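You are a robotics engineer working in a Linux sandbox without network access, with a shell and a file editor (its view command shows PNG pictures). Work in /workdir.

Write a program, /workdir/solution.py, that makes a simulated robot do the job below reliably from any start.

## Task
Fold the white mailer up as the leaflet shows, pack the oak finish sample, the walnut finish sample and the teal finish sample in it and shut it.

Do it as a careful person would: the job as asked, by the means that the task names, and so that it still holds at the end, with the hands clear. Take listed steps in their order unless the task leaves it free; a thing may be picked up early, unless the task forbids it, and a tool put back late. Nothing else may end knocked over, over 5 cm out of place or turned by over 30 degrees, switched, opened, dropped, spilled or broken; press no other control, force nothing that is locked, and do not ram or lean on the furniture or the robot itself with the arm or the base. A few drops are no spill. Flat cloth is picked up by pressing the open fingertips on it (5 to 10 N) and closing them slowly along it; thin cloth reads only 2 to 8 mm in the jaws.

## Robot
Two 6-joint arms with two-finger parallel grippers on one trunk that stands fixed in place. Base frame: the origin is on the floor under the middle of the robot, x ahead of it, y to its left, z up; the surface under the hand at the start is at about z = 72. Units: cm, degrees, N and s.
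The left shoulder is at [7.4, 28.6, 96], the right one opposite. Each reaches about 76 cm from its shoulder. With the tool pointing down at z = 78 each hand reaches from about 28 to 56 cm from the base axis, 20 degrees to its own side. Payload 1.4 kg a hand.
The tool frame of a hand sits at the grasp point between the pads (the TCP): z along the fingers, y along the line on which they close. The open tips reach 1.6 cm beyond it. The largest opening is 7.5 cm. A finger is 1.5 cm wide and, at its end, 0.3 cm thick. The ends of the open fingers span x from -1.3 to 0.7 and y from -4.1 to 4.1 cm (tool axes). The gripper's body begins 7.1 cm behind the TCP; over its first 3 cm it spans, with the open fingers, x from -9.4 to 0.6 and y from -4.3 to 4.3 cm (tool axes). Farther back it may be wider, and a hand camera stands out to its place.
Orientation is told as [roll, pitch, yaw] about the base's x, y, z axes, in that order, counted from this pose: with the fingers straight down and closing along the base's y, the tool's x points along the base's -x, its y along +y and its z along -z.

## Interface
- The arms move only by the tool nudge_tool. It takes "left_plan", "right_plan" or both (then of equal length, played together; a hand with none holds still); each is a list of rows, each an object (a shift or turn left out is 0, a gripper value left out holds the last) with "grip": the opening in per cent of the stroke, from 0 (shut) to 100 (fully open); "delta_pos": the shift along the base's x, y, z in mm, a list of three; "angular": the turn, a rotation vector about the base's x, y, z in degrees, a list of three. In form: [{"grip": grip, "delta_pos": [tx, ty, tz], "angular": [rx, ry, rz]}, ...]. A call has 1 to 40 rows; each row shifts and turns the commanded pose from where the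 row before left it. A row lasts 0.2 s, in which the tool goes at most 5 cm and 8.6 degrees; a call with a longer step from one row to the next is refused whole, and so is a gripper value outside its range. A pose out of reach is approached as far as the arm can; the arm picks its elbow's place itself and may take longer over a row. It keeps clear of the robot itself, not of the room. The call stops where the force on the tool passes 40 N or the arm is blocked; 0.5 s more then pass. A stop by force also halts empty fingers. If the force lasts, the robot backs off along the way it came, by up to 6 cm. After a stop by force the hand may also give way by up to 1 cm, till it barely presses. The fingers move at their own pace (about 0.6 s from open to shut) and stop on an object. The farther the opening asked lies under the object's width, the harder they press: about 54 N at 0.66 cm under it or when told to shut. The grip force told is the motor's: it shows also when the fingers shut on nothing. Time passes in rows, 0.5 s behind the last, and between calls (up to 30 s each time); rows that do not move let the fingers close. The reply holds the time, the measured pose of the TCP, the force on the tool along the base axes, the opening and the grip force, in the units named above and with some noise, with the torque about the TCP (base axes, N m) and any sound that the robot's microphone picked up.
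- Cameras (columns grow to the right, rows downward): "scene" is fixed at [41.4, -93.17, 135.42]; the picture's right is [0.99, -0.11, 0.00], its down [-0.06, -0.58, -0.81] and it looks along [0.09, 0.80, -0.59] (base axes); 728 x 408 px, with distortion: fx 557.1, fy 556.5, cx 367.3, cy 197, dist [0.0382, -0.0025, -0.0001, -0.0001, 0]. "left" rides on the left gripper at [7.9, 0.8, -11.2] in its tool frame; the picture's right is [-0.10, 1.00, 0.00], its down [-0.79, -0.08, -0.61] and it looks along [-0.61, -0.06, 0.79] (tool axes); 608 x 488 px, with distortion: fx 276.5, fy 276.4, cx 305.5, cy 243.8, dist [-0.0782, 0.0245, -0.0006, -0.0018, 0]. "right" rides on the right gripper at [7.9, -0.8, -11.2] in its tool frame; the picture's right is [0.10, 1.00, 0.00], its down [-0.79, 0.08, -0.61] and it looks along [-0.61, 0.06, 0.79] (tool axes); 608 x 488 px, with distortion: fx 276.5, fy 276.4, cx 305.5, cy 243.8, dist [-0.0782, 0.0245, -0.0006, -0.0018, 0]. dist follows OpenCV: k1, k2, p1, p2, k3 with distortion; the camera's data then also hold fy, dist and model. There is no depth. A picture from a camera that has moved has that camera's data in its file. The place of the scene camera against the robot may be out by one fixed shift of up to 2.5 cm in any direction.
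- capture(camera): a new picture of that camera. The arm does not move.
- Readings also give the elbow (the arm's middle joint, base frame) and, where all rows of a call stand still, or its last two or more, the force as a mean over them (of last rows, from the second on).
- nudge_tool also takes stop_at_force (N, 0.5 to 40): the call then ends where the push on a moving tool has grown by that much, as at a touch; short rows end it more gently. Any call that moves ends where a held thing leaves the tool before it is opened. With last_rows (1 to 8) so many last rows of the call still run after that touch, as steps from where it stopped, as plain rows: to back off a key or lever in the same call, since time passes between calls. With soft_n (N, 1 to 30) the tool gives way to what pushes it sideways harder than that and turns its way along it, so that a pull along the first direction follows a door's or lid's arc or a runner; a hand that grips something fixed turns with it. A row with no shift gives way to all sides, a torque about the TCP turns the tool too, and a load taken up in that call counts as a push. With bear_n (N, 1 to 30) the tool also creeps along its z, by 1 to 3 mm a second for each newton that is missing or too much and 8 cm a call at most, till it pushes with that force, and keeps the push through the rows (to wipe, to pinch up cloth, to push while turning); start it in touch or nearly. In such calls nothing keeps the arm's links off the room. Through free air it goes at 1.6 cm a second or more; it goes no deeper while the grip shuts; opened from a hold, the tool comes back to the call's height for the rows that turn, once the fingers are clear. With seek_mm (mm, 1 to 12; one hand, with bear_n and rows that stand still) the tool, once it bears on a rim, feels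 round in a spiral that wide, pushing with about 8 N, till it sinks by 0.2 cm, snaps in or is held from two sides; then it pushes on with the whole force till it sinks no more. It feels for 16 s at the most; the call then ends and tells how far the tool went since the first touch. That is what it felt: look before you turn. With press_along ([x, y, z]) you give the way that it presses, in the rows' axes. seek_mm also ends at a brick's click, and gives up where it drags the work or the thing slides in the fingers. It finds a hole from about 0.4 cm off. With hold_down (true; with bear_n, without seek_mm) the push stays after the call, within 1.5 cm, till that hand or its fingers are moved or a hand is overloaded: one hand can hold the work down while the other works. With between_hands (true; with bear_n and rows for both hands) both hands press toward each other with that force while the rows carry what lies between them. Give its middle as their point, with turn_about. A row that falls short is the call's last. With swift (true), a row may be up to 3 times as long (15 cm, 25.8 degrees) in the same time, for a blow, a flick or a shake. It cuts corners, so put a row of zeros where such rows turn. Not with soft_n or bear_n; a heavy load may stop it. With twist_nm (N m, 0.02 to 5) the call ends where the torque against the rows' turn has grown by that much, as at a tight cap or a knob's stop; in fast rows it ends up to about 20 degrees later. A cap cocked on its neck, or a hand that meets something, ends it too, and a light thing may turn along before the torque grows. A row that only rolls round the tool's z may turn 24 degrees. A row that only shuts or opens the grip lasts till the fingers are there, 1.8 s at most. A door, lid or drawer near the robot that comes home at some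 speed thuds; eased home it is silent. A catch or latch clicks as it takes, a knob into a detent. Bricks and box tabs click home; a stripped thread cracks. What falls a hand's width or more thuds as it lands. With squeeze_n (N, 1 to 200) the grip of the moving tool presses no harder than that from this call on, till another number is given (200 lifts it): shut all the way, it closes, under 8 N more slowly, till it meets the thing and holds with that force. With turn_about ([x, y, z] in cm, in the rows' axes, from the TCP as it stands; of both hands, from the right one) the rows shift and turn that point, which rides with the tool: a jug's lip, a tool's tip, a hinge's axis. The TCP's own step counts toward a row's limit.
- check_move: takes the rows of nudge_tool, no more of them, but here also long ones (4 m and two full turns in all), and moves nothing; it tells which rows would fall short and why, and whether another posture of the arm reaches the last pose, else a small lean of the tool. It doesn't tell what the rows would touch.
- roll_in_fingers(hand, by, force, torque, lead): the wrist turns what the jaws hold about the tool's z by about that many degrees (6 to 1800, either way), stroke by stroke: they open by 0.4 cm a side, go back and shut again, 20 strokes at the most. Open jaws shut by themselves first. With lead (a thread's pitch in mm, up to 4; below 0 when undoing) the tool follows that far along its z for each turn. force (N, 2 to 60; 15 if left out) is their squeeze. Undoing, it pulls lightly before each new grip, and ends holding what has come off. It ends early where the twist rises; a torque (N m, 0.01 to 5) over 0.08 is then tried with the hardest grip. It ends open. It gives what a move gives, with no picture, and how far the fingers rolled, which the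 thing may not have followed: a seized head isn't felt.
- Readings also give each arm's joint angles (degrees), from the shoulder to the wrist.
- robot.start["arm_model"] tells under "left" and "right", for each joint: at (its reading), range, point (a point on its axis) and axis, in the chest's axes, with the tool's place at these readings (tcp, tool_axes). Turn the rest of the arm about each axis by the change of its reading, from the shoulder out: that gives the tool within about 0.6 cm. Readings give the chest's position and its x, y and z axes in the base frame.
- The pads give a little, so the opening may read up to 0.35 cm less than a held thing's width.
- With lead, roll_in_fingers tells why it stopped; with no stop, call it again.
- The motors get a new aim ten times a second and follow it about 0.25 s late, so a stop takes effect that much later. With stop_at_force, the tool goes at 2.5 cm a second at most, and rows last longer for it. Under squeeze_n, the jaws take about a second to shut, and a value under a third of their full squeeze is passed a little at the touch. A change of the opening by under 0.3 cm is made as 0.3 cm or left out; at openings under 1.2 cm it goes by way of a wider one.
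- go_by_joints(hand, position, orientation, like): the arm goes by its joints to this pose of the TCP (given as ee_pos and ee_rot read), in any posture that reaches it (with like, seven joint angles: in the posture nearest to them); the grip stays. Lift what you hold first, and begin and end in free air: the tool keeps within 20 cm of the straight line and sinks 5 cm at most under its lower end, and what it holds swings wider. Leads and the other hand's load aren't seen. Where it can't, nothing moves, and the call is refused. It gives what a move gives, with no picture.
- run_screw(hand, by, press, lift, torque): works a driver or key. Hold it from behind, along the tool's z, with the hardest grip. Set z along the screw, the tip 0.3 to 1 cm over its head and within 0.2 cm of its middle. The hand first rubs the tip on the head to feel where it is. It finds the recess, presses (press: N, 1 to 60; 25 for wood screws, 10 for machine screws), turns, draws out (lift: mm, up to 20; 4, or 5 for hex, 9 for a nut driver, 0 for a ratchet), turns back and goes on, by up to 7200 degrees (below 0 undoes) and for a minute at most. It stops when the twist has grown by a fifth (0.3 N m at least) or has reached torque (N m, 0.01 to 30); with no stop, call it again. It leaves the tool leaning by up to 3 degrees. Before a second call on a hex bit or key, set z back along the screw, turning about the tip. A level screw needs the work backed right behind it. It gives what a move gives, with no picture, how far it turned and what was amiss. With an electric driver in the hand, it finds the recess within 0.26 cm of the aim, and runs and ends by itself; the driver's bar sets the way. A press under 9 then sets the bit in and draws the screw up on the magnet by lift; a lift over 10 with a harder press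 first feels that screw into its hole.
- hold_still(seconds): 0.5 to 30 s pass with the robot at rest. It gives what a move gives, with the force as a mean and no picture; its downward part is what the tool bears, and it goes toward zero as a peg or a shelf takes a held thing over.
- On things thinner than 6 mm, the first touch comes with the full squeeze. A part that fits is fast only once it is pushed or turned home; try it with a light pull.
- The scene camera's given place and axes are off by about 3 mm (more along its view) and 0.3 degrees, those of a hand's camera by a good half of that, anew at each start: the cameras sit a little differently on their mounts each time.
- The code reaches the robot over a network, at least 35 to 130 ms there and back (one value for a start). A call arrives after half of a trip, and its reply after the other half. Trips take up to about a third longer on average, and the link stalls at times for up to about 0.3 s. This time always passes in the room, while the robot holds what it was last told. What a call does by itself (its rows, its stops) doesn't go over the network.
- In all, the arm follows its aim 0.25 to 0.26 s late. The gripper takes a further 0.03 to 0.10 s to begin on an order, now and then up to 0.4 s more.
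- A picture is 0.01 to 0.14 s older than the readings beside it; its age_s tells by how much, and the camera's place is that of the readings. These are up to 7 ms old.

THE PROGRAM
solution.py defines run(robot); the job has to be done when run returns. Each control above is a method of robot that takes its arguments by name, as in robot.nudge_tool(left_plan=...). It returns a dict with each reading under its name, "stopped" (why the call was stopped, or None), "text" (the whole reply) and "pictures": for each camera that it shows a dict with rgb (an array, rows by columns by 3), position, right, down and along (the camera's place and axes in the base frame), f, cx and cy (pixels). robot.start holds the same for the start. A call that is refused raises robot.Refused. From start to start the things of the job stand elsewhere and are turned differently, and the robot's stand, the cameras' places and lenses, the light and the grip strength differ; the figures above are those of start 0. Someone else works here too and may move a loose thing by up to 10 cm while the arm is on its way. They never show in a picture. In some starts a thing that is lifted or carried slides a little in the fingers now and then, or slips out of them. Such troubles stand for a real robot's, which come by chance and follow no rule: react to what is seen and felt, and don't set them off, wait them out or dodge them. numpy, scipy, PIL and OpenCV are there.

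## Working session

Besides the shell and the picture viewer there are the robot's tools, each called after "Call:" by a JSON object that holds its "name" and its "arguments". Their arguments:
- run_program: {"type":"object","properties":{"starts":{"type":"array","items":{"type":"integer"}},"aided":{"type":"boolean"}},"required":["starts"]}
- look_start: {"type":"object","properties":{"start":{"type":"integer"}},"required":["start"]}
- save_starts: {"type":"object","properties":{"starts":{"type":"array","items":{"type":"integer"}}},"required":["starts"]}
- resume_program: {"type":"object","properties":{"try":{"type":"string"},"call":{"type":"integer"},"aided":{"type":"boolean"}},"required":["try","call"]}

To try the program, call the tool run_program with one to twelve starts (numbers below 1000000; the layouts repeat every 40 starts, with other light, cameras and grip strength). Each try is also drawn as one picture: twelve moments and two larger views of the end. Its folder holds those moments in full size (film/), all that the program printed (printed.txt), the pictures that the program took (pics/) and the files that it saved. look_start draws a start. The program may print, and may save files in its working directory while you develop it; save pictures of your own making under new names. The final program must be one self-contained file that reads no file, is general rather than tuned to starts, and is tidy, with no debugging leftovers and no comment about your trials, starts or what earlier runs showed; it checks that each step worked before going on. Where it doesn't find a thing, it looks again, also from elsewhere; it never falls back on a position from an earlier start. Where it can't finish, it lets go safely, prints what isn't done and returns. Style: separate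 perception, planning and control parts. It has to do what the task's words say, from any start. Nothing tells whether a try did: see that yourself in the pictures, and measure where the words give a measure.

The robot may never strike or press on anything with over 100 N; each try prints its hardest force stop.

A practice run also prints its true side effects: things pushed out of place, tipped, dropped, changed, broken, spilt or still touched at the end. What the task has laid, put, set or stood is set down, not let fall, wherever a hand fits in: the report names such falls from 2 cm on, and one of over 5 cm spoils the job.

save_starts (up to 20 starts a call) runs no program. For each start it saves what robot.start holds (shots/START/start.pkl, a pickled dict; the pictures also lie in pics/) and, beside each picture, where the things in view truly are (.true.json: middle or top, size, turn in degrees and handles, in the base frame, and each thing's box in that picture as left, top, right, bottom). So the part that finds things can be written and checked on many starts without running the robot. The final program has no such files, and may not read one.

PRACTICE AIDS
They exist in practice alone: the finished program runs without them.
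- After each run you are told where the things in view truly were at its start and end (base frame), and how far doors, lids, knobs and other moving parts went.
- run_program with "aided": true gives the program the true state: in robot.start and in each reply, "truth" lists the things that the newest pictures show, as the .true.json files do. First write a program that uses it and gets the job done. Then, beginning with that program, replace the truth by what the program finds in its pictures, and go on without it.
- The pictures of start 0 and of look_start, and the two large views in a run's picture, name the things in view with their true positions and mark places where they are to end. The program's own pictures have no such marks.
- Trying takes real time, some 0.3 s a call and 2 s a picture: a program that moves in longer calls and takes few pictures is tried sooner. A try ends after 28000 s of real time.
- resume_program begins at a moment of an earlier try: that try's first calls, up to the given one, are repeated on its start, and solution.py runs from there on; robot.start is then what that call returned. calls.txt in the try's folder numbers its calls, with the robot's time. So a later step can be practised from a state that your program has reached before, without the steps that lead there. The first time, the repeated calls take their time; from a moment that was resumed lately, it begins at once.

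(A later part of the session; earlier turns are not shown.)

```bash
cd /workdir; sed -n 390,760p src/f_job.py
```

```text
            self.clear_wing(RIGHT)
            self.nudge_back_wall(goal)
            self.folded({"front wall": SQUARE, "back wall": SQUARE})
            self.see(RIGHT, [overview(RIGHT)], loose={"back wall": 5, "front wall": 2, "lid": 1, "right wing": 2})
            short = SQUARE - self.tracker.angles["back wall"]
            if abs(short) < 2.2:
                return
            goal += np.clip(short, -4, 4)

    def nudge_back_wall(self, goal):
        """Pushes the back wall upright by the top of the lid; the crease's friction keeps it there."""
        hands, arc, corner = self.hands, back_wall_arc(-6.8), vec(0.65, 0, 1.6)

        def push(a):
            return spot_at(corner, arc.point(a, 20.5, 0.15), leaning(55, -84, 90))

        start = push(min(self.tracker.angles["back wall"], goal) - 6)
        hands.move({RIGHT: [tip_at(vec(3, -18, 20), leaning(48, -95, 90)), start.shifted(-7 * Y), start]})
        hands.move({RIGHT: push(goal - 2.5)}, step=1, wait=1)
        short = goal - arc.polar(apply(hands.tool(RIGHT), corner), 0.15)[0]
        hands.move({RIGHT: push(goal - 2.5 + short)}, step=0.3, wait=1)
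        hands.move({RIGHT: [push(goal - 5), push(goal - 5).shifted(-7 * Y), tip_at(vec(0, -18, 20), tilted(0, 0, -35))]},
                   step=2.5)

    def roll_side_wall(self, s):
        """Raises the side flap, rolls it over the ears and pinches it down inside."""
        hands, out = self.hands, s * Y
        arc, crown = Arc(vec(0, s * 9.83, 0.15), out, Z), Arc(vec(0, s * 9.5, 6.65), Z, -out)
        held = hands.aimed(-s)
        tilt, load = (12, 2) if self.locked else (15, -1)
        raised = held.moved(about(-9.83 * out, rot(X, s * tilt))).pressing(-load * Z)
        low = tilted(0, 0, s * 42)

        def under(a):
            attitude = tilted(0, -ramp(a, (30, 90), (0, 26)), s * ramp(a, (8, 50, 90), (42, 48, 30)))
            return tip_at(arc.point(a, ramp(a, (8, 60), (11.2, 10.8)), 0.4), attitude)

        hands.move({s: [tip_at(vec(0, s * 26, 9), tilted(0, 0, s * 38)), tip_at(vec(0, s * 25.5, 3), low)]})
        hands.move({-s: [held.pressing(-2 * Z), raised], s: tip_at(vec(0, s * 25.5, 0.8), low)}, step=1.5, turn=3, wait=1)
        hands.move({s: tip_at(vec(0, s * 21, 0.8), low)}, step=2)
        hands.move({-s: [held.pressing(-2 * Z), held]}, step=1.2, turn=3, wait=1)
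        hands.move({s: [under(a) for a in range(10, 91, 10)]}, step=2.5)
        for a, opening, force in ((20, 3, 2), (45, 5, 3), (70, 6.5, 3), (95, 6.5, 3)):
            target = tip_at(crown.point(a, 4.3, 0.4), tilted(0, -32, s * ramp(a, (0, 80), (30, 0))), opening, -out)
            hands.move({s: target.pressing(force * crown.normal(a))}, step=1.5)
        for y, z, opening, force in ((5.6, 5, 5.5, 3), (6.3, 3.6, 4.3, 3), (6.7, 2.2, 3.7, 4), (6.9, 1.1, 3.5, 4)):
            target = tip_at(vec(0.3, s * y, z), tilted(0, -33, 0), opening, -out)
            hands.move({s: target.pressing(1.5 * out - force * Z)}, step=1)
        self.folded({f"{NAME[s]} {name}": angle for name, angle in (
            ("outer wall", 90), ("wall top", 80), ("inner wall", 99), ("front ear", 90), ("back ear", 90))})
        self.pinch_wall(s, tip_at(vec(0.3, s * 9.4, 1.3), tilted(0, -33, 0)))

    def pinch_wall(self, s, pinch):
        """A hard pinch drives the inner wall's tabs over their slots; eased, it lets them drop in."""
        hands = self.hands
        for _ in range(5):
            hands.move({s: pinch}, step=1, wait=4, squeeze_n=200)
            if hands.opening(s) < 1.1:
                break
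            hands.move({s: pinch.opened(hands.opening(s) + 1)}, wait=1)
        hands.move({s: pinch}, wait=4, squeeze_n=4)
        hands.move({s: [pinch.opened(1.5)] * 3 + [palm(s, 1.5, 8.3)]}, step=1, turn=4, wait=1)

    def press_home(self, s):
        """Presses on the side wall's top till its tabs have clicked into the base."""
        hands = self.hands
        for forces in ((8, 16), (12, 22), (12, 22)):
            for force in forces:
                hands.move({s: palm(s, 0).pressing(-force * Z)}, step=0.7, turn=3, wait=3, squeeze_n=4)
            hands.move({s: palm(s, 0).pressing(-4 * Z)}, step=1, turn=3, wait=1)
            if hands.clicks >= 2:
                self.locked.add(s)
                self.folded({"front wall": 90, "back wall": 90})
                return
            pinch = tip_at(vec(0.3, s * 9.4, 1.3), tilted(0, -33, 0))
            hands.move({s: [palm(s, 2.4, 8.3), pinch.opened(2.4)]}, step=1, turn=4, wait=1)
            self.pinch_wall(s, pinch)
        raise Trouble(f"the {NAME[s]} wall does not click home")

    def clear_wing(self, s):
        """Pushes a wing that leans forward out of the side flap's way."""
        angles, poke = self.tracker.angles, tip_at(vec(2.5, s * 13, 12.3), leaning(42, s * 125, -s * 90))
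        if angles[f"{NAME[s]} wing"] + angles["back wall"] + angles["lid"] > 91:
            self.hands.move({s: [poke.shifted((-3, s * 3, 2)), poke]})
            self.hands.move({s: poke.shifted(3.2 * X).pressing(1.5 * X)}, step=1.5, wait=1)
            self.hands.move({s: [poke, poke.shifted((-2, s * 6, 0))]}, step=2)
            self.folded({"back wall": 89 if self.locked else 80})

    def lock_wall(self, s):
        """Rolls a side wall over and locks it. The right hand is left holding the mailer by its right wall."""
        hands = self.hands
        if self.tracker.angles[f"{NAME[s]} outer wall"] < 80:
            hands.clicks = 0
            self.roll_side_wall(s)
        else:
            self.straddle(s, palm(s, 0, 8.3))
        self.press_home(s)
        if s == RIGHT:
            grip = hands.stance(s).opened(0)
            hands.move({s: grip}, step=1, turn=3, wait=3, squeeze_n=30)
            hands.move({s: grip.pressing(-12 * Z)}, step=0.8, turn=3, wait=1)
        self.let_go(LEFT)
        self.holder = RIGHT
        self.see(LEFT, [overview(LEFT)], loose={"lid": 2, "left wing": 3})

    def move_to_middle(self):
        """The right hand takes the mailer to where both arms reach it well, and holds it there."""
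        hands = self.hands
        if not self.holder:
            self.hold_side_wall(RIGHT, palm(RIGHT, 0, 7.6))
        grip = hands.aimed(RIGHT).pressing(0)
        points = np.vstack([footprint(self.tracker.angles), block((-6, 6), [-12], [0])])
        site = best_site(vec(41.5, 7), lambda xy: room(points, [(*xy, 0)], self.samples.values()))
        if not self.stands_at(site):
            self.carry(RIGHT, grip, np.r_[site, 0])
            hands.move({RIGHT: grip.pressing(-12 * Z)}, step=0.8, turn=3, wait=1)
            self.folded({}, 1, 3)
            self.see(LEFT, [overview(LEFT)], loose={"lid": 2, "left wing": 3})
            self.require_place(site)

    # ---- lid flaps

    def fold_wing(self, s):
        wing = f"{NAME[s]} wing"
        for _ in range(3):
            if self.tracker.angles[wing] < 82:
                self.swing_wing(s)
                self.folded({wing: 90})
                self.see(s, [overview(s)], loose={"lid": 3, wing: 10})
        self.require(wing, 82)

    def swing_wing(self, s):
        hands, arc = self.hands, Arc(vec(5.3, s * 8.75, 12.4), s * Y, -X)

        def push(a, behind=0.5):
            point = arc.point(a, ramp(a, (0, 25, 110, 150), (4, 4.7, 4.6, 4.2)), behind)
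            return tip_at(point, level_hand(s, ramp(a, (0, 45, 90, 170), (15, 35, 30, 60))))

        angle = self.tracker.angles[f"{NAME[s]} wing"]
        start = push(angle, 2.7)
        hands.move({s: [start.shifted((-6, s * 7.5, 1)), start.shifted((0, s * 4.5, 0)), start]})
        hands.swing(s, arc, angle, 172, push, (2.3, 4), 22, behind=0.5, step=1.2)
        hands.dwell(8)
        hands.move({s: [push(a, 1) for a in (155, 125, 100, 75)] + [push(70).shifted((-2, s * 5, 2))]}, step=2.5)

    def hold_for_shutting(self):
        self.hold_side_wall(LEFT, tip_at(vec(-1.7, 9.4, 5.2), tilted(0, -54, 0)))

    def fold_tuck(self):
        """The flap's spring is what keeps the lid shut, so it is creased no more than it has to be."""
        for attempt in range(3):
            if self.tracker.angles["tuck"] < 52:
                self.swing_tuck(105 + 8 * attempt)
                self.folded({"tuck": 63})
                self.see(RIGHT, [[tip_at(vec(-5, -14, 19), tilted(20, -15, -35), 4), overview(RIGHT)]],
                         loose={"lid": 3, "tuck": 10})
        self.require("tuck", 52)

    def swing_tuck(self, peak):
        """The jaws turn the tuck flap square; the upper finger then pushes it on."""
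        hands, arc = self.hands, Arc(vec(5.65, -3.5, 17.65), Z, -X)

        def fork(a):
            c, s = cos_sin(ramp(a, (0, 50), (56, 42)))
            z = s * Y - c * arc.along(a)
            x = -c * Y - s * arc.along(a)
            return np.c_[x, np.cross(z, x), z]

        def grip(a, opening=0):
            return tip_at(arc.point(a, 3.9), fork(a), opening)

        def push(a, opening=2.4):
            return tip_at(arc.point(a, 4.1, 0.15) + 0.6 * X, fork(78), opening, Z)

        start = self.tracker.angles["tuck"]
        hands.move({RIGHT: [tip_at(vec(0, -18, 22), fork(10), 4), grip(start, 4).drawn_back(7), grip(start, 4)]}, step=2.5)
        hands.move({RIGHT: grip(start)}, wait=4, squeeze_n=20)
        hands.move({RIGHT: [grip(a) for a in np.linspace(start, 80, 9)]}, turn=5, wait=2)
        hands.move({RIGHT: [push(82, 0.8).pressing(3 * arc.normal(82)), push(84).pressing(5 * arc.normal(84))]},
                   step=0.6, wait=1, squeeze_n=200)
        angle, force = 82, 5.5
        for _ in range(12):
            goal = min(angle + 12, peak)
            hands.move({RIGHT: push(goal).pressing(force * arc.normal((angle + goal) / 2))}, step=0.8, wait=1)
            finger = apply(hands.tool(RIGHT), apply(inverse(push(goal).pose), push(goal).point))
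            reached, radius = arc.polar(finger - 0.6 * X)
            if reached >= peak - 3 or (force >= 11 or reached > peak - 10) and reached < angle + 2:
                break
            angle, force = reached, np.clip(force + 2 * np.radians(goal - reached) * radius, 0, 11)
        hands.move({RIGHT: [push(a) for a in (95, 80, 65)] + [push(65).drawn_back(6)]}, step=1.5)

    # ---- samples

    def pack(self, name):
        hands = self.hands
        hands.move({LEFT: self.packing_view()})
        for height in (BOARD, 0, BOARD, 0):
            if self.pick(name, height):
                break
        else:
            raise Trouble(f"the {name} sample could not be picked up")
        level = CARD + len(self.packed) * SAMPLE[2]
        down = tip_at(vec(0.6, -1, level + 0.65), tilted(0, -35, 0))
        over = down.shifted((8.9 - level) * Z - 0.8 * X)
        beside = tip_at(vec(-2, -17, 9.5), tilted(30, -27, -12))
        hands.move({RIGHT: beside})
        self.folded({}, 0.2, 1)
        self.see(LEFT, loose={"lid": 2})
        for path in ([over], [down.shifted(1.2 * Z)]):
            if hands.opening(RIGHT) < 4:
                raise Trouble(f"the {name} sample slipped out of the fingers")
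            hands.move({RIGHT: path})
        hands.move({RIGHT: down.pressing(-2 * Z)}, step=0.7, wait=1)
        hands.move({RIGHT: down.opened(6.8)}, wait=3)
        self.origin = None
        hands.move({RIGHT: [over.opened(6.8), beside.opened(7.5)]})
        if not self.in_mailer(name):
            raise Trouble(f"the {name} sample is not seen in the mailer")

    def in_mailer(self, name):
        """Looks whether a sample lies on top of those already packed."""
        self.folded({}, 0.2, 1)
        self.see(LEFT, [self.packing_view()], loose={"lid": 2})
        top = vec(0.6, -1, CARD + (len(self.packed) + 1) * SAMPLE[2])
        if self.eyes.sample_at(LEFT, self.hands.frame @ pose(p=top)) == name:
            self.packed.append(name)
        return name in self.packed

    @staticmethod
    def packing_view():
        return tip_at(vec(-5, 17, 17), tilted(-28, -3, 16), 7.5)

    def pick(self, name, height):
        """Takes a sample that lies `height` over the table by its long sides."""
        hands = self.hands
        for _ in range(3):
            x, y, heading = self.samples[name]
            heading = wrap(heading - 65, 180) + 65
            site = on_table((x, y, heading)) @ pose(p=height * Z)
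            grip = tip_at(vec(0, 0, 0.65), tilted(0, -35, 0), 7.4)
            hands.move({RIGHT: tip_at(vec(-2.5, 0, 9), tilted(0, -25, 0), 7.5)}, wait=1, frame=site)
            hands.settle(RIGHT)
            plane = pose(p=(x, y, TABLE + height + SAMPLE[2]))
            place = self.eyes.samples(RIGHT, plane, 16).get(name)
            if place is None:
                self.find_samples([name])
                continue
            self.samples[name] = place + (x, y, 0)
            if np.linalg.norm(place[:2]) < 2.5:
                break
        x, y, heading = self.samples[name]
        site = on_table((x, y, wrap(heading - 65, 180) + 65)) @ pose(p=height * Z)
        hands.move({RIGHT: grip.shifted(2.5 * Z)}, frame=site)
        hands.move({RIGHT: grip}, step=0.6, wait=1, frame=site)
        hands.move({RIGHT: grip.opened(0)}, wait=4, frame=site, squeeze_n=40)
        self.origin = hands.target[RIGHT]
        hands.move({RIGHT: grip.opened(0).shifted(3 * Z)}, step=1.5, wait=1, frame=site)
        if abs(hands.opening(RIGHT) - SAMPLE[1]) < 0.6:
            return True
        hands.move({RIGHT: grip.shifted(6 * Z)}, frame=site, squeeze_n=200)
        return False

    def put_back(self):
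        """Sets a sample that is still in the jaws down where it was taken from."""
        hands, origin, self.origin = self.hands, self.origin, None
        if origin and abs(hands.opening(RIGHT) - SAMPLE[1]) < 0.6:
            here = hands.stance(RIGHT, WORLD)
            raised = here.shifted(max(TABLE + 9.5 - hands.tip(RIGHT, WORLD)[2], 0) * Z)
            hands.move({RIGHT: [raised, origin.shifted(7 * Z), origin.shifted(1.5 * Z)]}, frame=WORLD)
            hands.move({RIGHT: origin}, step=0.6, wait=1, frame=WORLD)
            hands.move({RIGHT: [origin.opened(7.4)] * 4 + [origin.opened(7.4).shifted(6 * Z)]}, frame=WORLD)

    def ready_to_pack(self):
        self.let_go(RIGHT)
        self.hands.move({RIGHT: tip_at(vec(-2, -18, 12), tilted(30, -25, -10), 7.5)})

    # ---- shutting

    def shut_lid(self):
        hands = self.hands
        if self.tracker.angles["lid"] < 62:
            self.lower_lid()
            self.guide_tuck()
        else:
            hands.move({LEFT: [on_lid(self.tracker.angles["lid"], 9, 0).shifted(z * Z) for z in (7, 1.5)]})
        angles = np.linspace(self.tracker.angles["lid"], 90, 5)
        hands.move({LEFT: [on_lid(a, 9, 2) for a in angles]}, step=1, wait=1)
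        for force in (6, 12):
            hands.move({LEFT: on_lid(90, 9, force)}, step=0.7, wait=2)
        hands.dwell(15)
        hands.move({LEFT: [on_lid(90, 9, 0), on_lid(90, 9, 0).shifted((0, 3, 9))]}, step=1.5)
        hands.move({LEFT: overview(LEFT)})
        hands.unwind(RIGHT, overview(RIGHT))
        self.folded({"lid": 90, "tuck": 90}, 0.6, 3)
        self.see(RIGHT, loose={"lid": 3}, others=AJAR)
        self.require("lid", 85)

    def lower_lid(self):
        """The left hand draws the lid half down by its fold while the right stops the mailer at its front.
        It then bears near the hinge, where it takes force enough to hold the mailer in place as well."""
        hands, start, flat = self.hands, self.tracker.angles["lid"], level_hand(LEFT, 35, 52)

        def hook(a, push, bear):
            target = spot_at(vec(0.65, -0.8 * np.sign(flat[2, 1]), -0.6), LID.point(a, 11.15) + Y, flat)
            return target.pressing(push * LID.normal(a) - bear * LID.along(a))

        hands.unwind(RIGHT, at_front(-10, 11).shifted(-8 * Y))
        if self.holder:
            self.let_go(LEFT)
        above = hook(start, 0, 0)
        hands.move({LEFT: [tip_at(vec(-3, 15, 18), level_hand(LEFT, 45, 50)), above.shifted((-3, 6, 5)), above.shifted(2.5 * Z)],
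                    RIGHT: [at_front(-9, 6), at_front(-7.5, 4), at_front(-6.2, 3.7)]})
        hands.move({LEFT: hook(start, 0, 2)}, step=1, wait=1)
        hands.move({LEFT: [hook(a, 2, ramp(a, (15, 45), (2, 0.5))) for a in np.linspace(start, 45, 10)[1:]]}, step=1)
        hands.move({LEFT: [on_lid(47, 9, 1.5), on_lid(48, 5.2, 3)]}, step=1, turn=6, wait=1)
        self.folded({"lid": 48}, 0.5, 2)

    def guide_tuck(self):
        """The right hand bends the tuck flap back till it has passed behind the front wall."""
        hands, rest = self.hands, self.tracker.angles["tuck"]

        def tuck(a, fold, force, radius=4.2, behind=0.15):
            flap = Arc(LID.point(a, 11) - 1.5 * Y, LID.along(a), LID.normal(a))
            return at_front(*flap.point(fold, radius, behind)[::2]).pressing(force * flap.normal(fold))

        def adapted(s, force):
            aimed = hands.aimed(s)
            return np.clip(force + 2.2 * (apply(aimed.pose, TIP) - hands.tip(s)) @ unit(aimed.force), 1, 8)

        self.see(RIGHT, [[at_front(-8.5, 5), at_front(-11, 11).shifted(-2 * Y)]], loose={"lid": 5, "tuck": 4})
        lag = np.clip(48 - self.tracker.angles["lid"], -8, 8)
        hands.move({RIGHT: [tuck(48, rest, 0, 8.3), tuck(48, rest, 0, 7, 2), tuck(48, rest, 0, 4.4, 1.8)],
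                    LEFT: on_lid(48 + lag, 5.2, 3)}, step=1.8)
        left, right, folds = 3.5, 3, np.linspace(rest, 116, 5)
        hands.move({RIGHT: [tuck(48, fold, push) for fold, push in zip(folds, np.linspace(0.5, right, 5))]}, step=1, wait=1)
        for a, fold in ((48, 116), (49, 116), (54, 116), (60, 113), (66, 107)):
            left, right = max(adapted(LEFT, left), 3), adapted(RIGHT, right)
            hands.move({LEFT: on_lid(a + lag, 5.2, left), RIGHT: tuck(a, fold, right, ramp(a, (48, 66), (4.2, 3.8)))},
                       step=1, wait=1)
        hands.move({LEFT: on_lid(68, 8, 3), RIGHT: tuck(68, 104, right / 2, 3.4)}, step=1, wait=1)
        hands.move({RIGHT: [tuck(68, 100, 0, 3.2, 1), at_front(-9, 10), at_front(-11, 11).shifted(-4 * Y)]}, step=1.5)
        self.folded({"lid": 70, "tuck": 102})

    def stages(self):
        """What is to be done, by which steps, and how to tell that it is done after all.
        Each stage can begin anew with both hands free."""
        def least(*names):
            return min(self.tracker.angles[name] for name in names)

        return [Stage("find the mailer and the samples", [self.survey], lambda: False),
                Stage("fold the front and the back wall",
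                      [self.turn_blank, self.stand_back_wall, self.fold_front_wall, self.fold_back_wall],
                      lambda: least("front wall", "back wall") >= 74),
                Stage("lock the right wall", [self.hold_front_wall, partial(self.fold_ears, RIGHT), self.square_walls,
                                              partial(self.lock_wall, RIGHT)], lambda: RIGHT in self.locked),
                Stage("lock the left wall", [self.move_to_middle, partial(self.fold_ears, LEFT),
                                             partial(self.clear_wing, LEFT), partial(self.lock_wall, LEFT)],
                      lambda: LEFT in self.locked),
                Stage("fold the left wing", [self.move_to_middle, partial(self.fold_wing, LEFT), self.ready_to_pack],
                      lambda: least("left wing") >= 82),
                *[Stage(f"pack the {name} sample", [partial(self.pack, name)], partial(self.in_mailer, name))
                  for name in SAMPLES],
                Stage("fold the right wing and the tuck flap",
                      [self.hold_for_shutting, partial(self.fold_wing, RIGHT), self.fold_tuck],
                      lambda: least("right wing") >= 82 and least("tuck") >= 52),
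                Stage("shut the lid", [self.shut_lid], lambda: least("lid") >= 85)]
```

```bash
cd /workdir; cat build.py dev.py; time python off.py 5 | grep -E '!!|Trouble|Error|done' | head -20
```

```text
"""build.py [final] [cheat] [last=N] [resume=RUN_START:STEP] [x=file]"""
import sys,glob,pickle,base64,zlib
A=dict((a.split('=')+[1])[:2] for a in sys.argv[1:])
s=''.join(open(f).read() for f in sorted(glob.glob('/workdir/src/[a-z]_*.py')))
if 'final' not in A:
    s+=open('/workdir/dev.py').read()
    if 'cheat' in A: s+='CHEAT = True\n'
    if 'last' in A: s+=f"LAST = {A['last']}\n"
    if 'rec' in A: s+=f"MAXREC = {A['rec']}\n"
    if 'x' in A: s+=open('/workdir/'+A['x']+'.py').read()
    if 'resume' in A:
        r,k=A['resume'].split(':');r=r.split('_');d=glob.glob(f'/workdir/runs/{int(r[0]):03d}_start'+(r[1] if len(r)>1 else '*'))[0]
        ck=[c for c in pickle.load(open(d+'/ck.pkl','rb')) if (c['calls']==int(k[1:]) if k[0]=='c' else c['step']==int(k))][0]
        if 'step' in A: ck['step']=int(A['step'])
        s+="RESUME = pickle.loads(zlib.decompress(base64.b64decode(%r)))\nMODEL = RESUME['model']\n"%base64.b64encode(zlib.compress(pickle.dumps(ck)))
        s+='''def _init(self, start):
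    self.arms = {s: Arm(MODEL['arm_model'][name], np.array(MODEL['chest position'], float)) for s, name in NAME.items()}
    self.__dict__.update(RESUME['tr'] | dict(arms=self.arms))
Tracker.__init__ = _init
_hinit = Hands.__init__
def _hands(self, robot, tracker):
    robot.start = dict(robot.start, **RESUME['reply']); _hinit(self, robot, tracker)
Hands.__init__ = _hands
'''
        print('resume',d.split('/')[-1],'call',ck['calls'])
open('/workdir/solution.py','w').write(s);compile(s,'s','exec')


# ================= development harness (not part of the final program)
import base64, inspect, pickle, time, traceback, zlib
np.set_printoptions(precision=1, suppress=True, linewidth=200)
_final_run = run


class Spy:
    def __init__(s, robot):
        s._r = robot; s.start = robot.start; s.Refused = robot.Refused; s.calls = 0; s.now = {}; s.T = {}; s.t = robot.start.get('t', 0)
        s.note(robot.start); s.shown = {}; s.heard = ''
    def note(s, r):
        s.t = r.get('t', s.t); s.now = {t['name']: t for t in r.get('truth', [])}; s.T.update(s.now)
    def __getattr__(s, k):
        def f(**kw):
            r = getattr(s._r, k)(**kw); s.calls += 1; s.note(r); s.last = r; s.heard += r.get('text', '') + '\n'; return r
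        return f
    def angles(s):
        o = {}
        for n, t in s.now.items():
            if 'now' in t: o[n.replace('white mailer ', '').replace('lid wing', 'wing').replace('tuck flap', 'tuck')] = t['now']
        return o
    def changes(s):
        o = []
        for n, a in sorted(s.angles().items()):
            if abs(a - s.shown.get(n, 0)) >= 1.5: s.shown[n] = a; o.append('%s=%.0f' % (short(n), a))
        return ' '.join(o)
    def place(s):
        m = s.now.get('white mailer')
        if not m: return None
        a = m['yaw']; v = [wrap(np.degrees(np.arctan2(t['axis'][1], t['axis'][0])) - a, 90) for t in s.now.values() if 'axis' in t and abs(t['axis'][2]) < .03]
        v = [x for x in v if abs(x) < .7]
        return np.r_[m['centre'][:2], wrap(a + 90 + (np.mean(v) if v else 0))]


def short(n): return n if ' ' not in n else ''.join(w[0] for w in n.split())
def log(*a): print(' '.join(' '.join(str(x) for x in a).split()).replace('[ ', '[').replace(' ]', ']'), file=open('log.txt', 'a'))
def caller():
    for f in inspect.stack(0)[2:]:
        if isinstance(f.frame.f_locals.get('self'), Job) or f.function.startswith('x_'): return '%s:%d' % (f.function[:12], f.lineno)
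def planar(T): return np.r_[T[:2, 3], np.degrees(np.arctan2(T[1, 0], T[0, 0]))]


def run(robot):
    spy = Spy(robot); job = Job(spy); H, E = job.hands, job.eyes; D = dict(G=None, pics=[], ck=[]); first = 0; t0 = time.process_time()
    def true_place():
        p = spy.place()
        return None if p is None or D['G'] is None else planar(D['G'] @ on_table(p))
    def box_error(always=False):
        p = true_place()
        if p is None: return ''
        e = planar(inverse(H.frame) @ on_table(p)); t = spy.now['white mailer']['tilt']; d = e - D.get('e', 0 * e)
        if not always and np.hypot(d[0], d[1]) < .25 and abs(d[2]) < 1: return ' tilt%d' % t if t > 1 else ''
        D['e'] = e
        return 'B%s' % e + (' tilt%d' % t if t > 1 else '')
    move = H.move
    def logged_move(paths, *a, **kw):
        spy.heard = ''
        try: move(paths, *a, **kw)
        finally:
            o = []
            for s in paths:
                e = H.frame[:3, :3].T @ (H.tip(s, WORLD) - apply(H.target[s].pose, TIP))
                o.append('%s%s%s%s%s' % (NAME[s][0].upper(), H.tip(s), 'l%.0f' % np.degrees(np.arccos(-H.tool(s)[2, 2])) if LEAN else '', 'e%s' % e if np.linalg.norm(e) > .55 else '', ' o%.1f' % H.opening(s) if H.opening(s) > .05 else ''))
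            x = {l for l in spy.heard.split('\n') if any(k in l for k in ('heard', 'short by', 'stopped', 'left the')) and not l.startswith(('stops so', 'stopped: None'))}
            D['ck'].append(pickle.loads(pickle.dumps(dict(state(), step=None))))
            log('%.0f#%d' % (spy.t, spy.calls), caller(), *o, spy.changes(), box_error(), *[l[:150] for l in x])
    H.move = logged_move
    picture = E.picture
    def logged_picture(s):
        tr = job.tracker; o = picture(s); p = spy.last['pictures'].get(NAME[s])
        if p: D['pics'].append(dict(s=s, pic=dict(p, rgb=None), png=cv2.imencode('.png', np.asarray(p['rgb']))[1], joints=o[1], state=tr.state.copy(), cov=tr.covariance.copy(), angles=dict(tr.angles), truth=dict(spy.now), true_place=true_place(),
                               true_angles=dict(spy.shown, **spy.angles()), tools={h: (H.tool(h, WORLD), H.opening(h)) for h in NAME}, where=caller(), t=spy.t))
        return o
    E.picture = logged_picture
    look = E.look
    def logged_look(s, loose=None, *a, **kw):
        if FAKE: return True
        fit = look(s, loose, *a, **kw); tr = job.tracker; A = spy.angles(); D['pics'][-1].update(loose=loose, args=(a, kw))
        log('  LOOK', len(D['pics']) - 1, NAME[s], 'share %.2f score %d' % (fit.share(), fit.score) if fit else 'FAILED', tr.place, box_error(True),
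            *['%s %.0f/%s' % (short(n), tr.angles[n], '%.0f' % A[n] if n in A else '?') for n in dict.fromkeys([*(loose or ()), *[n for n in A if abs(A[n] - tr.angles[n]) > 8]])])
        if CHEAT and true_place() is not None:
            tr.angles.update(A); e = true_place() - tr.place
            if np.hypot(e[0], e[1]) > .6 or abs(wrap(e[2])) > 2.5: log('  CHEAT'); tr.state[:3] += np.r_[e[:2], wrap(e[2])]
            return fit or True
        return fit
    E.look = logged_look
    samples = E.samples
    def logged_samples(s, plane, span):
        o = samples(s, plane, span); D['pics'][-1].update(plane=plane, span=span); log('  SAMPLES', len(D['pics']) - 1, *['%s%s' % (k[0], v) for k, v in o.items()]); return o
    if not FAKE: E.samples = logged_samples
    sample_at = E.sample_at
    def logged_at(s, top):
        o = sample_at(s, top); D['pics'][-1].update(top=top); log('  SAMPLE_AT', len(D['pics']) - 1, o); return o
    if not FAKE: E.sample_at = logged_at
    def state(): return dict(tr={k: v for k, v in job.tracker.__dict__.items() if k not in ('arms', 'expect')}, hands={k: v for k, v in H.__dict__.items() if k in ('command', 'grip', 'clicks')}, target={s: tuple(t) for s, t in H.target.items()},
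                             job={k: v for k, v in job.__dict__.items() if k not in ('tracker', 'hands', 'eyes', 'stages', 'recover', 'origin')}, G=D['G'], calls=spy.calls, shown=spy.shown, reply={k: v for k, v in H.reply.items() if k not in ('pictures', 'truth', 'arm_model')}, model=MODEL or {k: robot.start[k] for k in ('arm_model', 'chest position')})
    if RESUME:
        st = RESUME; job.tracker.__dict__.update(st['tr'] | dict(arms=job.tracker.arms)); H.__dict__.update(st['hands']); H.target = {s: Target(*t) for s, t in st['target'].items()}
        job.__dict__.update(st['job']); job.tracker.angles.setdefault('base', 0.); D['G'] = st['G']; spy.calls = st['calls']; spy.shown = st['shown']; first = st['step'] or 0; H.reply = st['reply']
    stages = job.stages(); count = [0]; index = iter(range(99))
    def wrapped(i, text, step):
        def f():
            if i == 1 and D['G'] is None and spy.place() is not None: D['G'] = H.frame @ inverse(on_table(spy.place()))
            if not any(c['step'] == i for c in D['ck']): D['ck'].append(pickle.loads(pickle.dumps(dict(state(), step=i))))
            log('==', i, text, 'call', spy.calls); D['i'] = i
            if i >= LAST: raise KeyboardInterrupt
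            try: step()
            except Trouble as e: log('!! TROUBLE', e); raise
        return f
    def skipped(i, f):
        def g():
            if i >= first or count[0]: count[0] = count[0] or 1; f()
        return g
    def dress(step): i = next(index); return skipped(i, wrapped(i, getattr(step, 'func', step).__name__ + str(getattr(step, 'args', '')), step))
    job.stages = lambda: [st._replace(steps=[dress(x) for x in st.steps]) for st in stages]
    recover = job.recover
    def logged_recover():
        log('== %d RECOVER call %d' % (D['i'], spy.calls)); count[0] += 1
        if count[0] > MAXREC + 1: raise KeyboardInterrupt
        try: recover()
        except Trouble as e: log('!! TROUBLE', e); raise
    job.recover = logged_recover
    real = Job; globals()['Job'] = type('J', (), dict(__new__=lambda c, r: job)); globals()['caller'].__globals__['Job0'] = real
    try:
        if FAKE: robot.attach(job, globals())
        if EXPERIMENT: EXPERIMENT(job, spy)
        else: _final_run(robot)
    except KeyboardInterrupt: pass
    except Trouble as e: log('!! TROUBLE', e)
    except Exception: log(traceback.format_exc()); print(traceback.format_exc()[-500:])
    finally:
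        log('END t %.0f cpu %.0f' % (spy.t, time.process_time() - t0), *['%s=%.0f' % (short(n), a) for n, a in spy.shown.items()])
        pickle.dump(D['pics'], open('pics.pkl', 'wb')); pickle.dump(D['ck'], open('ck.pkl', 'wb'))


def caller():
    f = inspect.currentframe().f_back.f_back
    while f:
        if type(f.f_locals.get('self')).__name__ == 'Job' and f.f_code.co_name not in ('see', '<lambda>') or f.f_code.co_name.startswith('x_'): return '%s:%d' % (f.f_code.co_name[:9], f.f_lineno)
        f = f.f_back


LEAN = True; FAKE = False; CHEAT = False; RESUME = None; MODEL = None; LAST = 99; MAXREC = 2; EXPERIMENT = None
!! stand_bac:1086 arms 2.2 rail f1 r[45 75 35 31 73 70] [41. 11. 80.]
!! fold_fron:1143 arms 2.3 f2 f1 r[35 54 89  4 69 61] [41. 11. 80.]
!! fold_ear:1277 arms 2.5 root root r[ 49  40 111  -7  74 -21] [38. 14.  0.]
!! roll_side:1349 arms 2.2 root f1 r[ 54  42  91  27 115  49] [38. 14.  0.]
!! roll_side:1352 arms 2.5 root root r[ 54  44  92  23 116  49] [38. 14.  0.]
!! roll_side:1352 arms 2.1 rail m5 r[ 54  48  94  16 116  49] [38. 14.  0.]
!! let_go:1254 arms 2.3 root m5 l[ 11   7 133  33  66 -78] [38. 14.  0.]
real	0m42.317s
user	0m42.290s
sys	0m0.128s
```

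```bash
cd /workdir; python build.py rec=2; cp -r src src_bak_i
```

```text
(no output)
```

Call:
{"name": "run_program", "arguments": {"starts": [0,5,7,11,13,17,28,33,3,9,20,36], "aided": true}}

```text
start 0: the program ran to its end; ended at 622 s after 358 calls; force stops 0; side effects: none; picture: runs/088_start0/film.png
truly, at the start (base frame, cm): white mailer middle [43.8, 0.4, 72.1], turned -23.0 degrees; oak finish sample middle [54.1, -32.9, 74.2], turned 66.0 degrees; white mailer inside top [43.9, 0.7, 72.3], turned -23.0 degrees; walnut finish sample middle [45.9, -29.3, 74.2], turned 66.0 degrees; teal finish sample middle [37.6, -25.7, 74.2], turned 66.0 degrees; white mailer left wall top middle [28.5, 7.0, 72.1], turned to -0.0 degrees (shut 90.0, open 0.0); white mailer left outer wall middle [31.7, 5.6, 72.1], turned to -0.0 degrees (shut 90.0, open 0.0); white mailer left inner wall middle [25.2, 8.4, 72.1], turned to -0.0 degrees (shut 90.0, open 0.0); white mailer left front ear middle [29.3, -2.9, 72.1], turned to -0.0 degrees (shut 90.0, open 0.0); white mailer left back ear middle [36.2, 13.2, 72.1], turned to 0.0 degrees (shut 90.0, open 0.0); white mailer front wall middle [40.2, -7.8, 72.1], turned to 0.0 degrees (shut 90.0, open 0.0); sample board middle [45.9, -29.3, 72.7], turned 66.0 degrees; white mailer back wall middle [47.3, 8.5, 72.1], turned to -0.0 degrees (shut 90.0, open 0.0); white mailer left lid wing middle [40.6, 21.0, 72.1], turned to 0.0 degrees (shut 90.0, open 0.0); white mailer right front ear middle [51.3, -12.4, 72.1], turned to -0.0 degrees (shut 90.0, open 0.0); white mailer lid middle [50.8, 16.6, 72.1], turned to -0.0 degrees (shut 90.0, open 0.0)
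truly, at the end (base frame, cm): white mailer middle [37.6, 7.0, 72.1], turned -87.0 degrees; oak finish sample middle [37.9, 5.9, 73.1], turned 3.0 degrees; white mailer inside top [38.0, 7.0, 72.3], turned -87.0 degrees; walnut finish sample middle [38.2, 6.0, 74.7], turned 3.0 degrees; teal finish sample middle [37.9, 6.0, 76.3], turned 3.0 degrees; white mailer right lid wing middle [39.1, -1.5, 82.6], turned to 94.7 degrees (shut 90.0, open 0.0); white mailer right wall top middle [38.1, -2.5, 78.7], turned to 82.8 degrees (shut 90.0, open 0.0); white mailer front wall middle [32.0, 6.7, 75.4], turned to 89.9 degrees (shut 90.0, open 0.0); white mailer tuck flap middle [35.6, 6.9, 88.9], turned to 58.7 degrees (shut 90.0, open 0.0); white mailer left lid wing middle [38.2, 15.7, 82.6], turned to 89.9 degrees (shut 90.0, open 0.0); white mailer right inner wall middle [38.1, -2.2, 75.5], turned to 96.5 degrees (shut 90.0, open 0.0); white mailer right outer wall middle [38.1, -2.9, 75.4], turned to 89.6 degrees (shut 90.0, open 0.0); white mailer lid middle [40.8, 7.1, 83.6], turned to 24.0 degrees (shut 90.0, open 0.0); white mailer left wall top middle [37.2, 16.5, 78.7], turned to 80.8 degrees (shut 90.0, open 0.0); white mailer left front ear middle [34.0, 16.3, 75.3], turned to 89.5 degrees (shut 90.0, open 0.0); white mailer left inner wall middle [37.2, 16.1, 75.6], turned to 98.5 degrees (shut 90.0, open 0.0)
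truly, parts that move: white mailer left wall top turns from 90 (shut) to 0 (open) degrees: -0 at the start, -0 to 98.4 on the way, 80.8 at the end; white mailer left outer wall turns from 90 (shut) to 0 (open) degrees: -0 at the start, -0.2 to 90.4 on the way, 89.6 at the end; white mailer left inner wall turns from 90 (shut) to 0 (open) degrees: -0 at the start, -0 to 107.2 on the way, 98.5 at the end; white mailer left front ear turns from 90 (shut) to 0 (open) degrees: -0 at the start, -5.1 to 151.5 on the way, 89.5 at the end; white mailer left back ear turns from 90 (shut) to 0 (open) degrees: 0 at the start, -66.4 to 152.1 on the way, 89.5 at the end; white mailer front wall turns from 90 (shut) to 0 (open) degrees: 0 at the start, -0.1 to 137.4 on the way, 89.9 at the end; white mailer back wall turns from 90 (shut) to 0 (open) degrees: -0 at the start, -0 to 158.7 on the way, 91.2 at the end; white mailer left lid wing turns from 90 (shut) to 0 (open) degrees: 0 at the start, 0 to 153.6 on the way, 89.9 at the end

start 5: the program ran to its end; ended at 646 s after 346 calls; force stops 0; side effects: none; picture: runs/088_start5/film.png
truly, at the start (base frame, cm): white mailer middle [37.1, 11.4, 72.1], turned -61.0 degrees; oak finish sample middle [30.3, -22.5, 74.2], turned -78.0 degrees; white mailer inside top [37.4, 11.6, 72.3], turned -61.0 degrees; walnut finish sample middle [39.1, -20.7, 74.2], turned -78.0 degrees; teal finish sample middle [48.0, -18.9, 74.2], turned -78.0 degrees; white mailer front wall middle [29.3, 7.0, 72.1], turned to 0.0 degrees (shut 90.0, open 0.0); white mailer left front ear middle [23.6, 17.6, 72.1], turned to -0.0 degrees (shut 90.0, open 0.0); white mailer right front ear middle [35.3, -3.4, 72.1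], turned to -0.0 degrees (shut 90.0, open 0.0); sample board middle [39.1, -20.7, 72.7], turned -78.0 degrees; white mailer left outer wall middle [30.7, 22.8, 72.1], turned to -0.0 degrees (shut 90.0, open 0.0); white mailer back wall middle [44.8, 15.8, 72.1], turned to -0.0 degrees (shut 90.0, open 0.0); white mailer right outer wall middle [43.5, 0.0, 72.1], turned to -0.0 degrees (shut 90.0, open 0.0); white mailer left wall top middle [28.9, 25.9, 72.1], turned to 0.0 degrees (shut 90.0, open 0.0); white mailer left back ear middle [38.8, 26.1, 72.1], turned to 0.0 degrees (shut 90.0, open 0.0); white mailer right wall top middle [45.3, -3.2, 72.1], turned to 0.0 degrees (shut 90.0, open 0.0); white mailer right back ear middle [50.6, 5.2, 72.1], turned to 0.0 degrees (shut 90.0, open 0.0)
truly, at the end (base frame, cm): white mailer middle [46.2, 7.6, 72.1], turned -74.0 degrees; oak finish sample middle [46.6, 6.5, 73.1], turned -164.0 degrees; walnut finish sample middle [47.0, 6.9, 74.7], turned -164.0 degrees; teal finish sample middle [46.8, 6.6, 76.3], turned -163.0 degrees; white mailer left lid wing middle [43.5, 15.8, 79.9], turned to 92.3 degrees (shut 90.0, open 0.0); white mailer tuck flap middle [40.4, 5.9, 84.0], turned to 54.7 degrees (shut 90.0, open 0.0); white mailer right lid wing middle [48.3, -0.6, 79.9], turned to 95.5 degrees (shut 90.0, open 0.0); white mailer left wall top middle [43.6, 16.7, 78.7], turned to 81.0 degrees (shut 90.0, open 0.0); white mailer right wall top middle [48.9, -1.5, 78.7], turned to 82.2 degrees (shut 90.0, open 0.0); white mailer lid middle [47.3, 7.9, 81.8], turned to 54.5 degrees (shut 90.0, open 0.0); white mailer left inner wall middle [43.7, 16.4, 75.6], turned to 98.3 degrees (shut 90.0, open 0.0); white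 mailer left outer wall middle [43.5, 17.1, 75.4], turned to 89.6 degrees (shut 90.0, open 0.0); white mailer right inner wall middle [48.8, -1.2, 75.5], turned to 97.1 degrees (shut 90.0, open 0.0); white mailer right outer wall middle [49.0, -1.9, 75.4], turned to 89.6 degrees (shut 90.0, open 0.0); white mailer front wall middle [40.8, 6.0, 75.4], turned to 90.8 degrees (shut 90.0, open 0.0); white mailer back wall middle [51.6, 9.2, 75.4], turned to 90.4 degrees (shut 90.0, open 0.0)
truly, parts that move: white mailer front wall turns from 90 (shut) to 0 (open) degrees: 0 at the start, -0.1 to 134.8 on the way, 90.8 at the end; white mailer left front ear turns from 90 (shut) to 0 (open) degrees: -0 at the start, -1 to 151 on the way, 89.5 at the end; white mailer right front ear turns from 90 (shut) to 0 (open) degrees: -0 at the start, -1 to 149.9 on the way, 89.5 at the end; white mailer left outer wall turns from 90 (shut) to 0 (open) degrees: -0 at the start, -0.2 to 90.4 on the way, 89.6 at the end; white mailer back wall turns from 90 (shut) to 0 (open) degrees: -0 at the start, -0 to 154.2 on the way, 90.4 at the end; white mailer right outer wall turns from 90 (shut) to 0 (open) degrees: -0 at the start, -0.2 to 90.4 on the way, 89.6 at the end; white mailer left wall top turns from 90 (shut) to 0 (open) degrees: 0 at the start, 0 to 98.2 on the way, 81 at the end; white mailer left back ear turns from 90 (shut) to 0 (open) degrees: 0 at the start, -57.2 to 160.1 on the way, 89.5 at the end

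start 7: the program ran to its end; ended at 515 s after 300 calls; force stops 0; side effects: none; picture: runs/088_start7/film.png
truly, at the start (base frame, cm): white mailer middle [41.3, 7.2, 72.1], turned -119.0 degrees; oak finish sample middle [55.7, -22.5, 74.2], turned 111.0 degrees; white mailer inside top [41.6, 7.0, 72.3], turned -119.0 degrees; walnut finish sample middle [47.3, -25.7, 74.2], turned 111.0 degrees; teal finish sample middle [38.9, -28.9, 74.2], turned 111.0 degrees; white mailer front wall middle [33.5, 11.4, 72.1], turned to 0.0 degrees (shut 90.0, open 0.0); white mailer right front ear middle [27.8, 0.9, 72.1], turned to -0.0 degrees (shut 90.0, open 0.0); white mailer right outer wall middle [34.9, -4.3, 72.1], turned to -0.0 degrees (shut 90.0, open 0.0); white mailer left front ear middle [39.4, 21.9, 72.1], turned to -0.0 degrees (shut 90.0, open 0.0); white mailer right wall top middle [33.2, -7.5, 72.1], turned to 0.0 degrees (shut 90.0, open 0.0); white mailer back wall middle [49.1, 2.8, 72.1], turned to -0.0 degrees (shut 90.0, open 0.0); white mailer right inner wall middle [31.5, -10.5, 72.1], turned to 0.0 degrees (shut 90.0, open 0.0); white mailer left outer wall middle [47.6, 18.6, 72.1], turned to -0.0 degrees (shut 90.0, open 0.0); white mailer right back ear middle [43.1, -7.6, 72.1], turned to 0.0 degrees (shut 90.0, open 0.0); sample board middle [47.3, -25.7, 72.7], turned 111.0 degrees; white mailer left wall top middle [49.3, 21.8, 72.1], turned to 0.0 degrees (shut 90.0, open 0.0)
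truly, at the end (base frame, cm): white mailer middle [41.6, 6.9, 72.1], turned -90.0 degrees; oak finish sample middle [41.6, 6.1, 73.1], turned 1.0 degrees; white mailer inside top [42.0, 6.9, 72.3], turned -90.0 degrees; walnut finish sample middle [41.6, 6.0, 74.7], turned 0.0 degrees; teal finish sample middle [38.9, -28.9, 74.2], turned 111.0 degrees; white mailer left lid wing middle [45.1, 15.6, 84.2], turned to 90.7 degrees (shut 90.0, open 0.0); white mailer left wall top middle [41.5, 16.4, 78.7], turned to 82.0 degrees (shut 90.0, open 0.0); white mailer right lid wing middle [47.5, -4.2, 84.2], turned to 0.0 degrees (shut 90.0, open 0.0); white mailer right wall top middle [41.6, -2.6, 78.7], turned to 81.3 degrees (shut 90.0, open 0.0); white mailer left outer wall middle [41.5, 16.7, 75.4], turned to 89.6 degrees (shut 90.0, open 0.0); white mailer left inner wall middle [41.5, 16.0, 75.5], turned to 97.3 degrees (shut 90.0, open 0.0); white mailer tuck flap middle [47.8, 6.9, 92.5], turned to 0.0 degrees (shut 90.0, open 0.0); white mailer right inner wall middle [41.6, -2.3, 75.6], turned to 98.0 degrees (shut 90.0, open 0.0); white mailer right outer wall middle [41.6, -3.0, 75.4], turned to 89.6 degrees (shut 90.0, open 0.0); white mailer lid middle [47.5, 6.9, 84.1], turned to -1.2 degrees (shut 90.0, open 0.0); white mailer front wall middle [35.9, 6.9, 75.4], turned to 89.4 degrees (shut 90.0, open 0.0)
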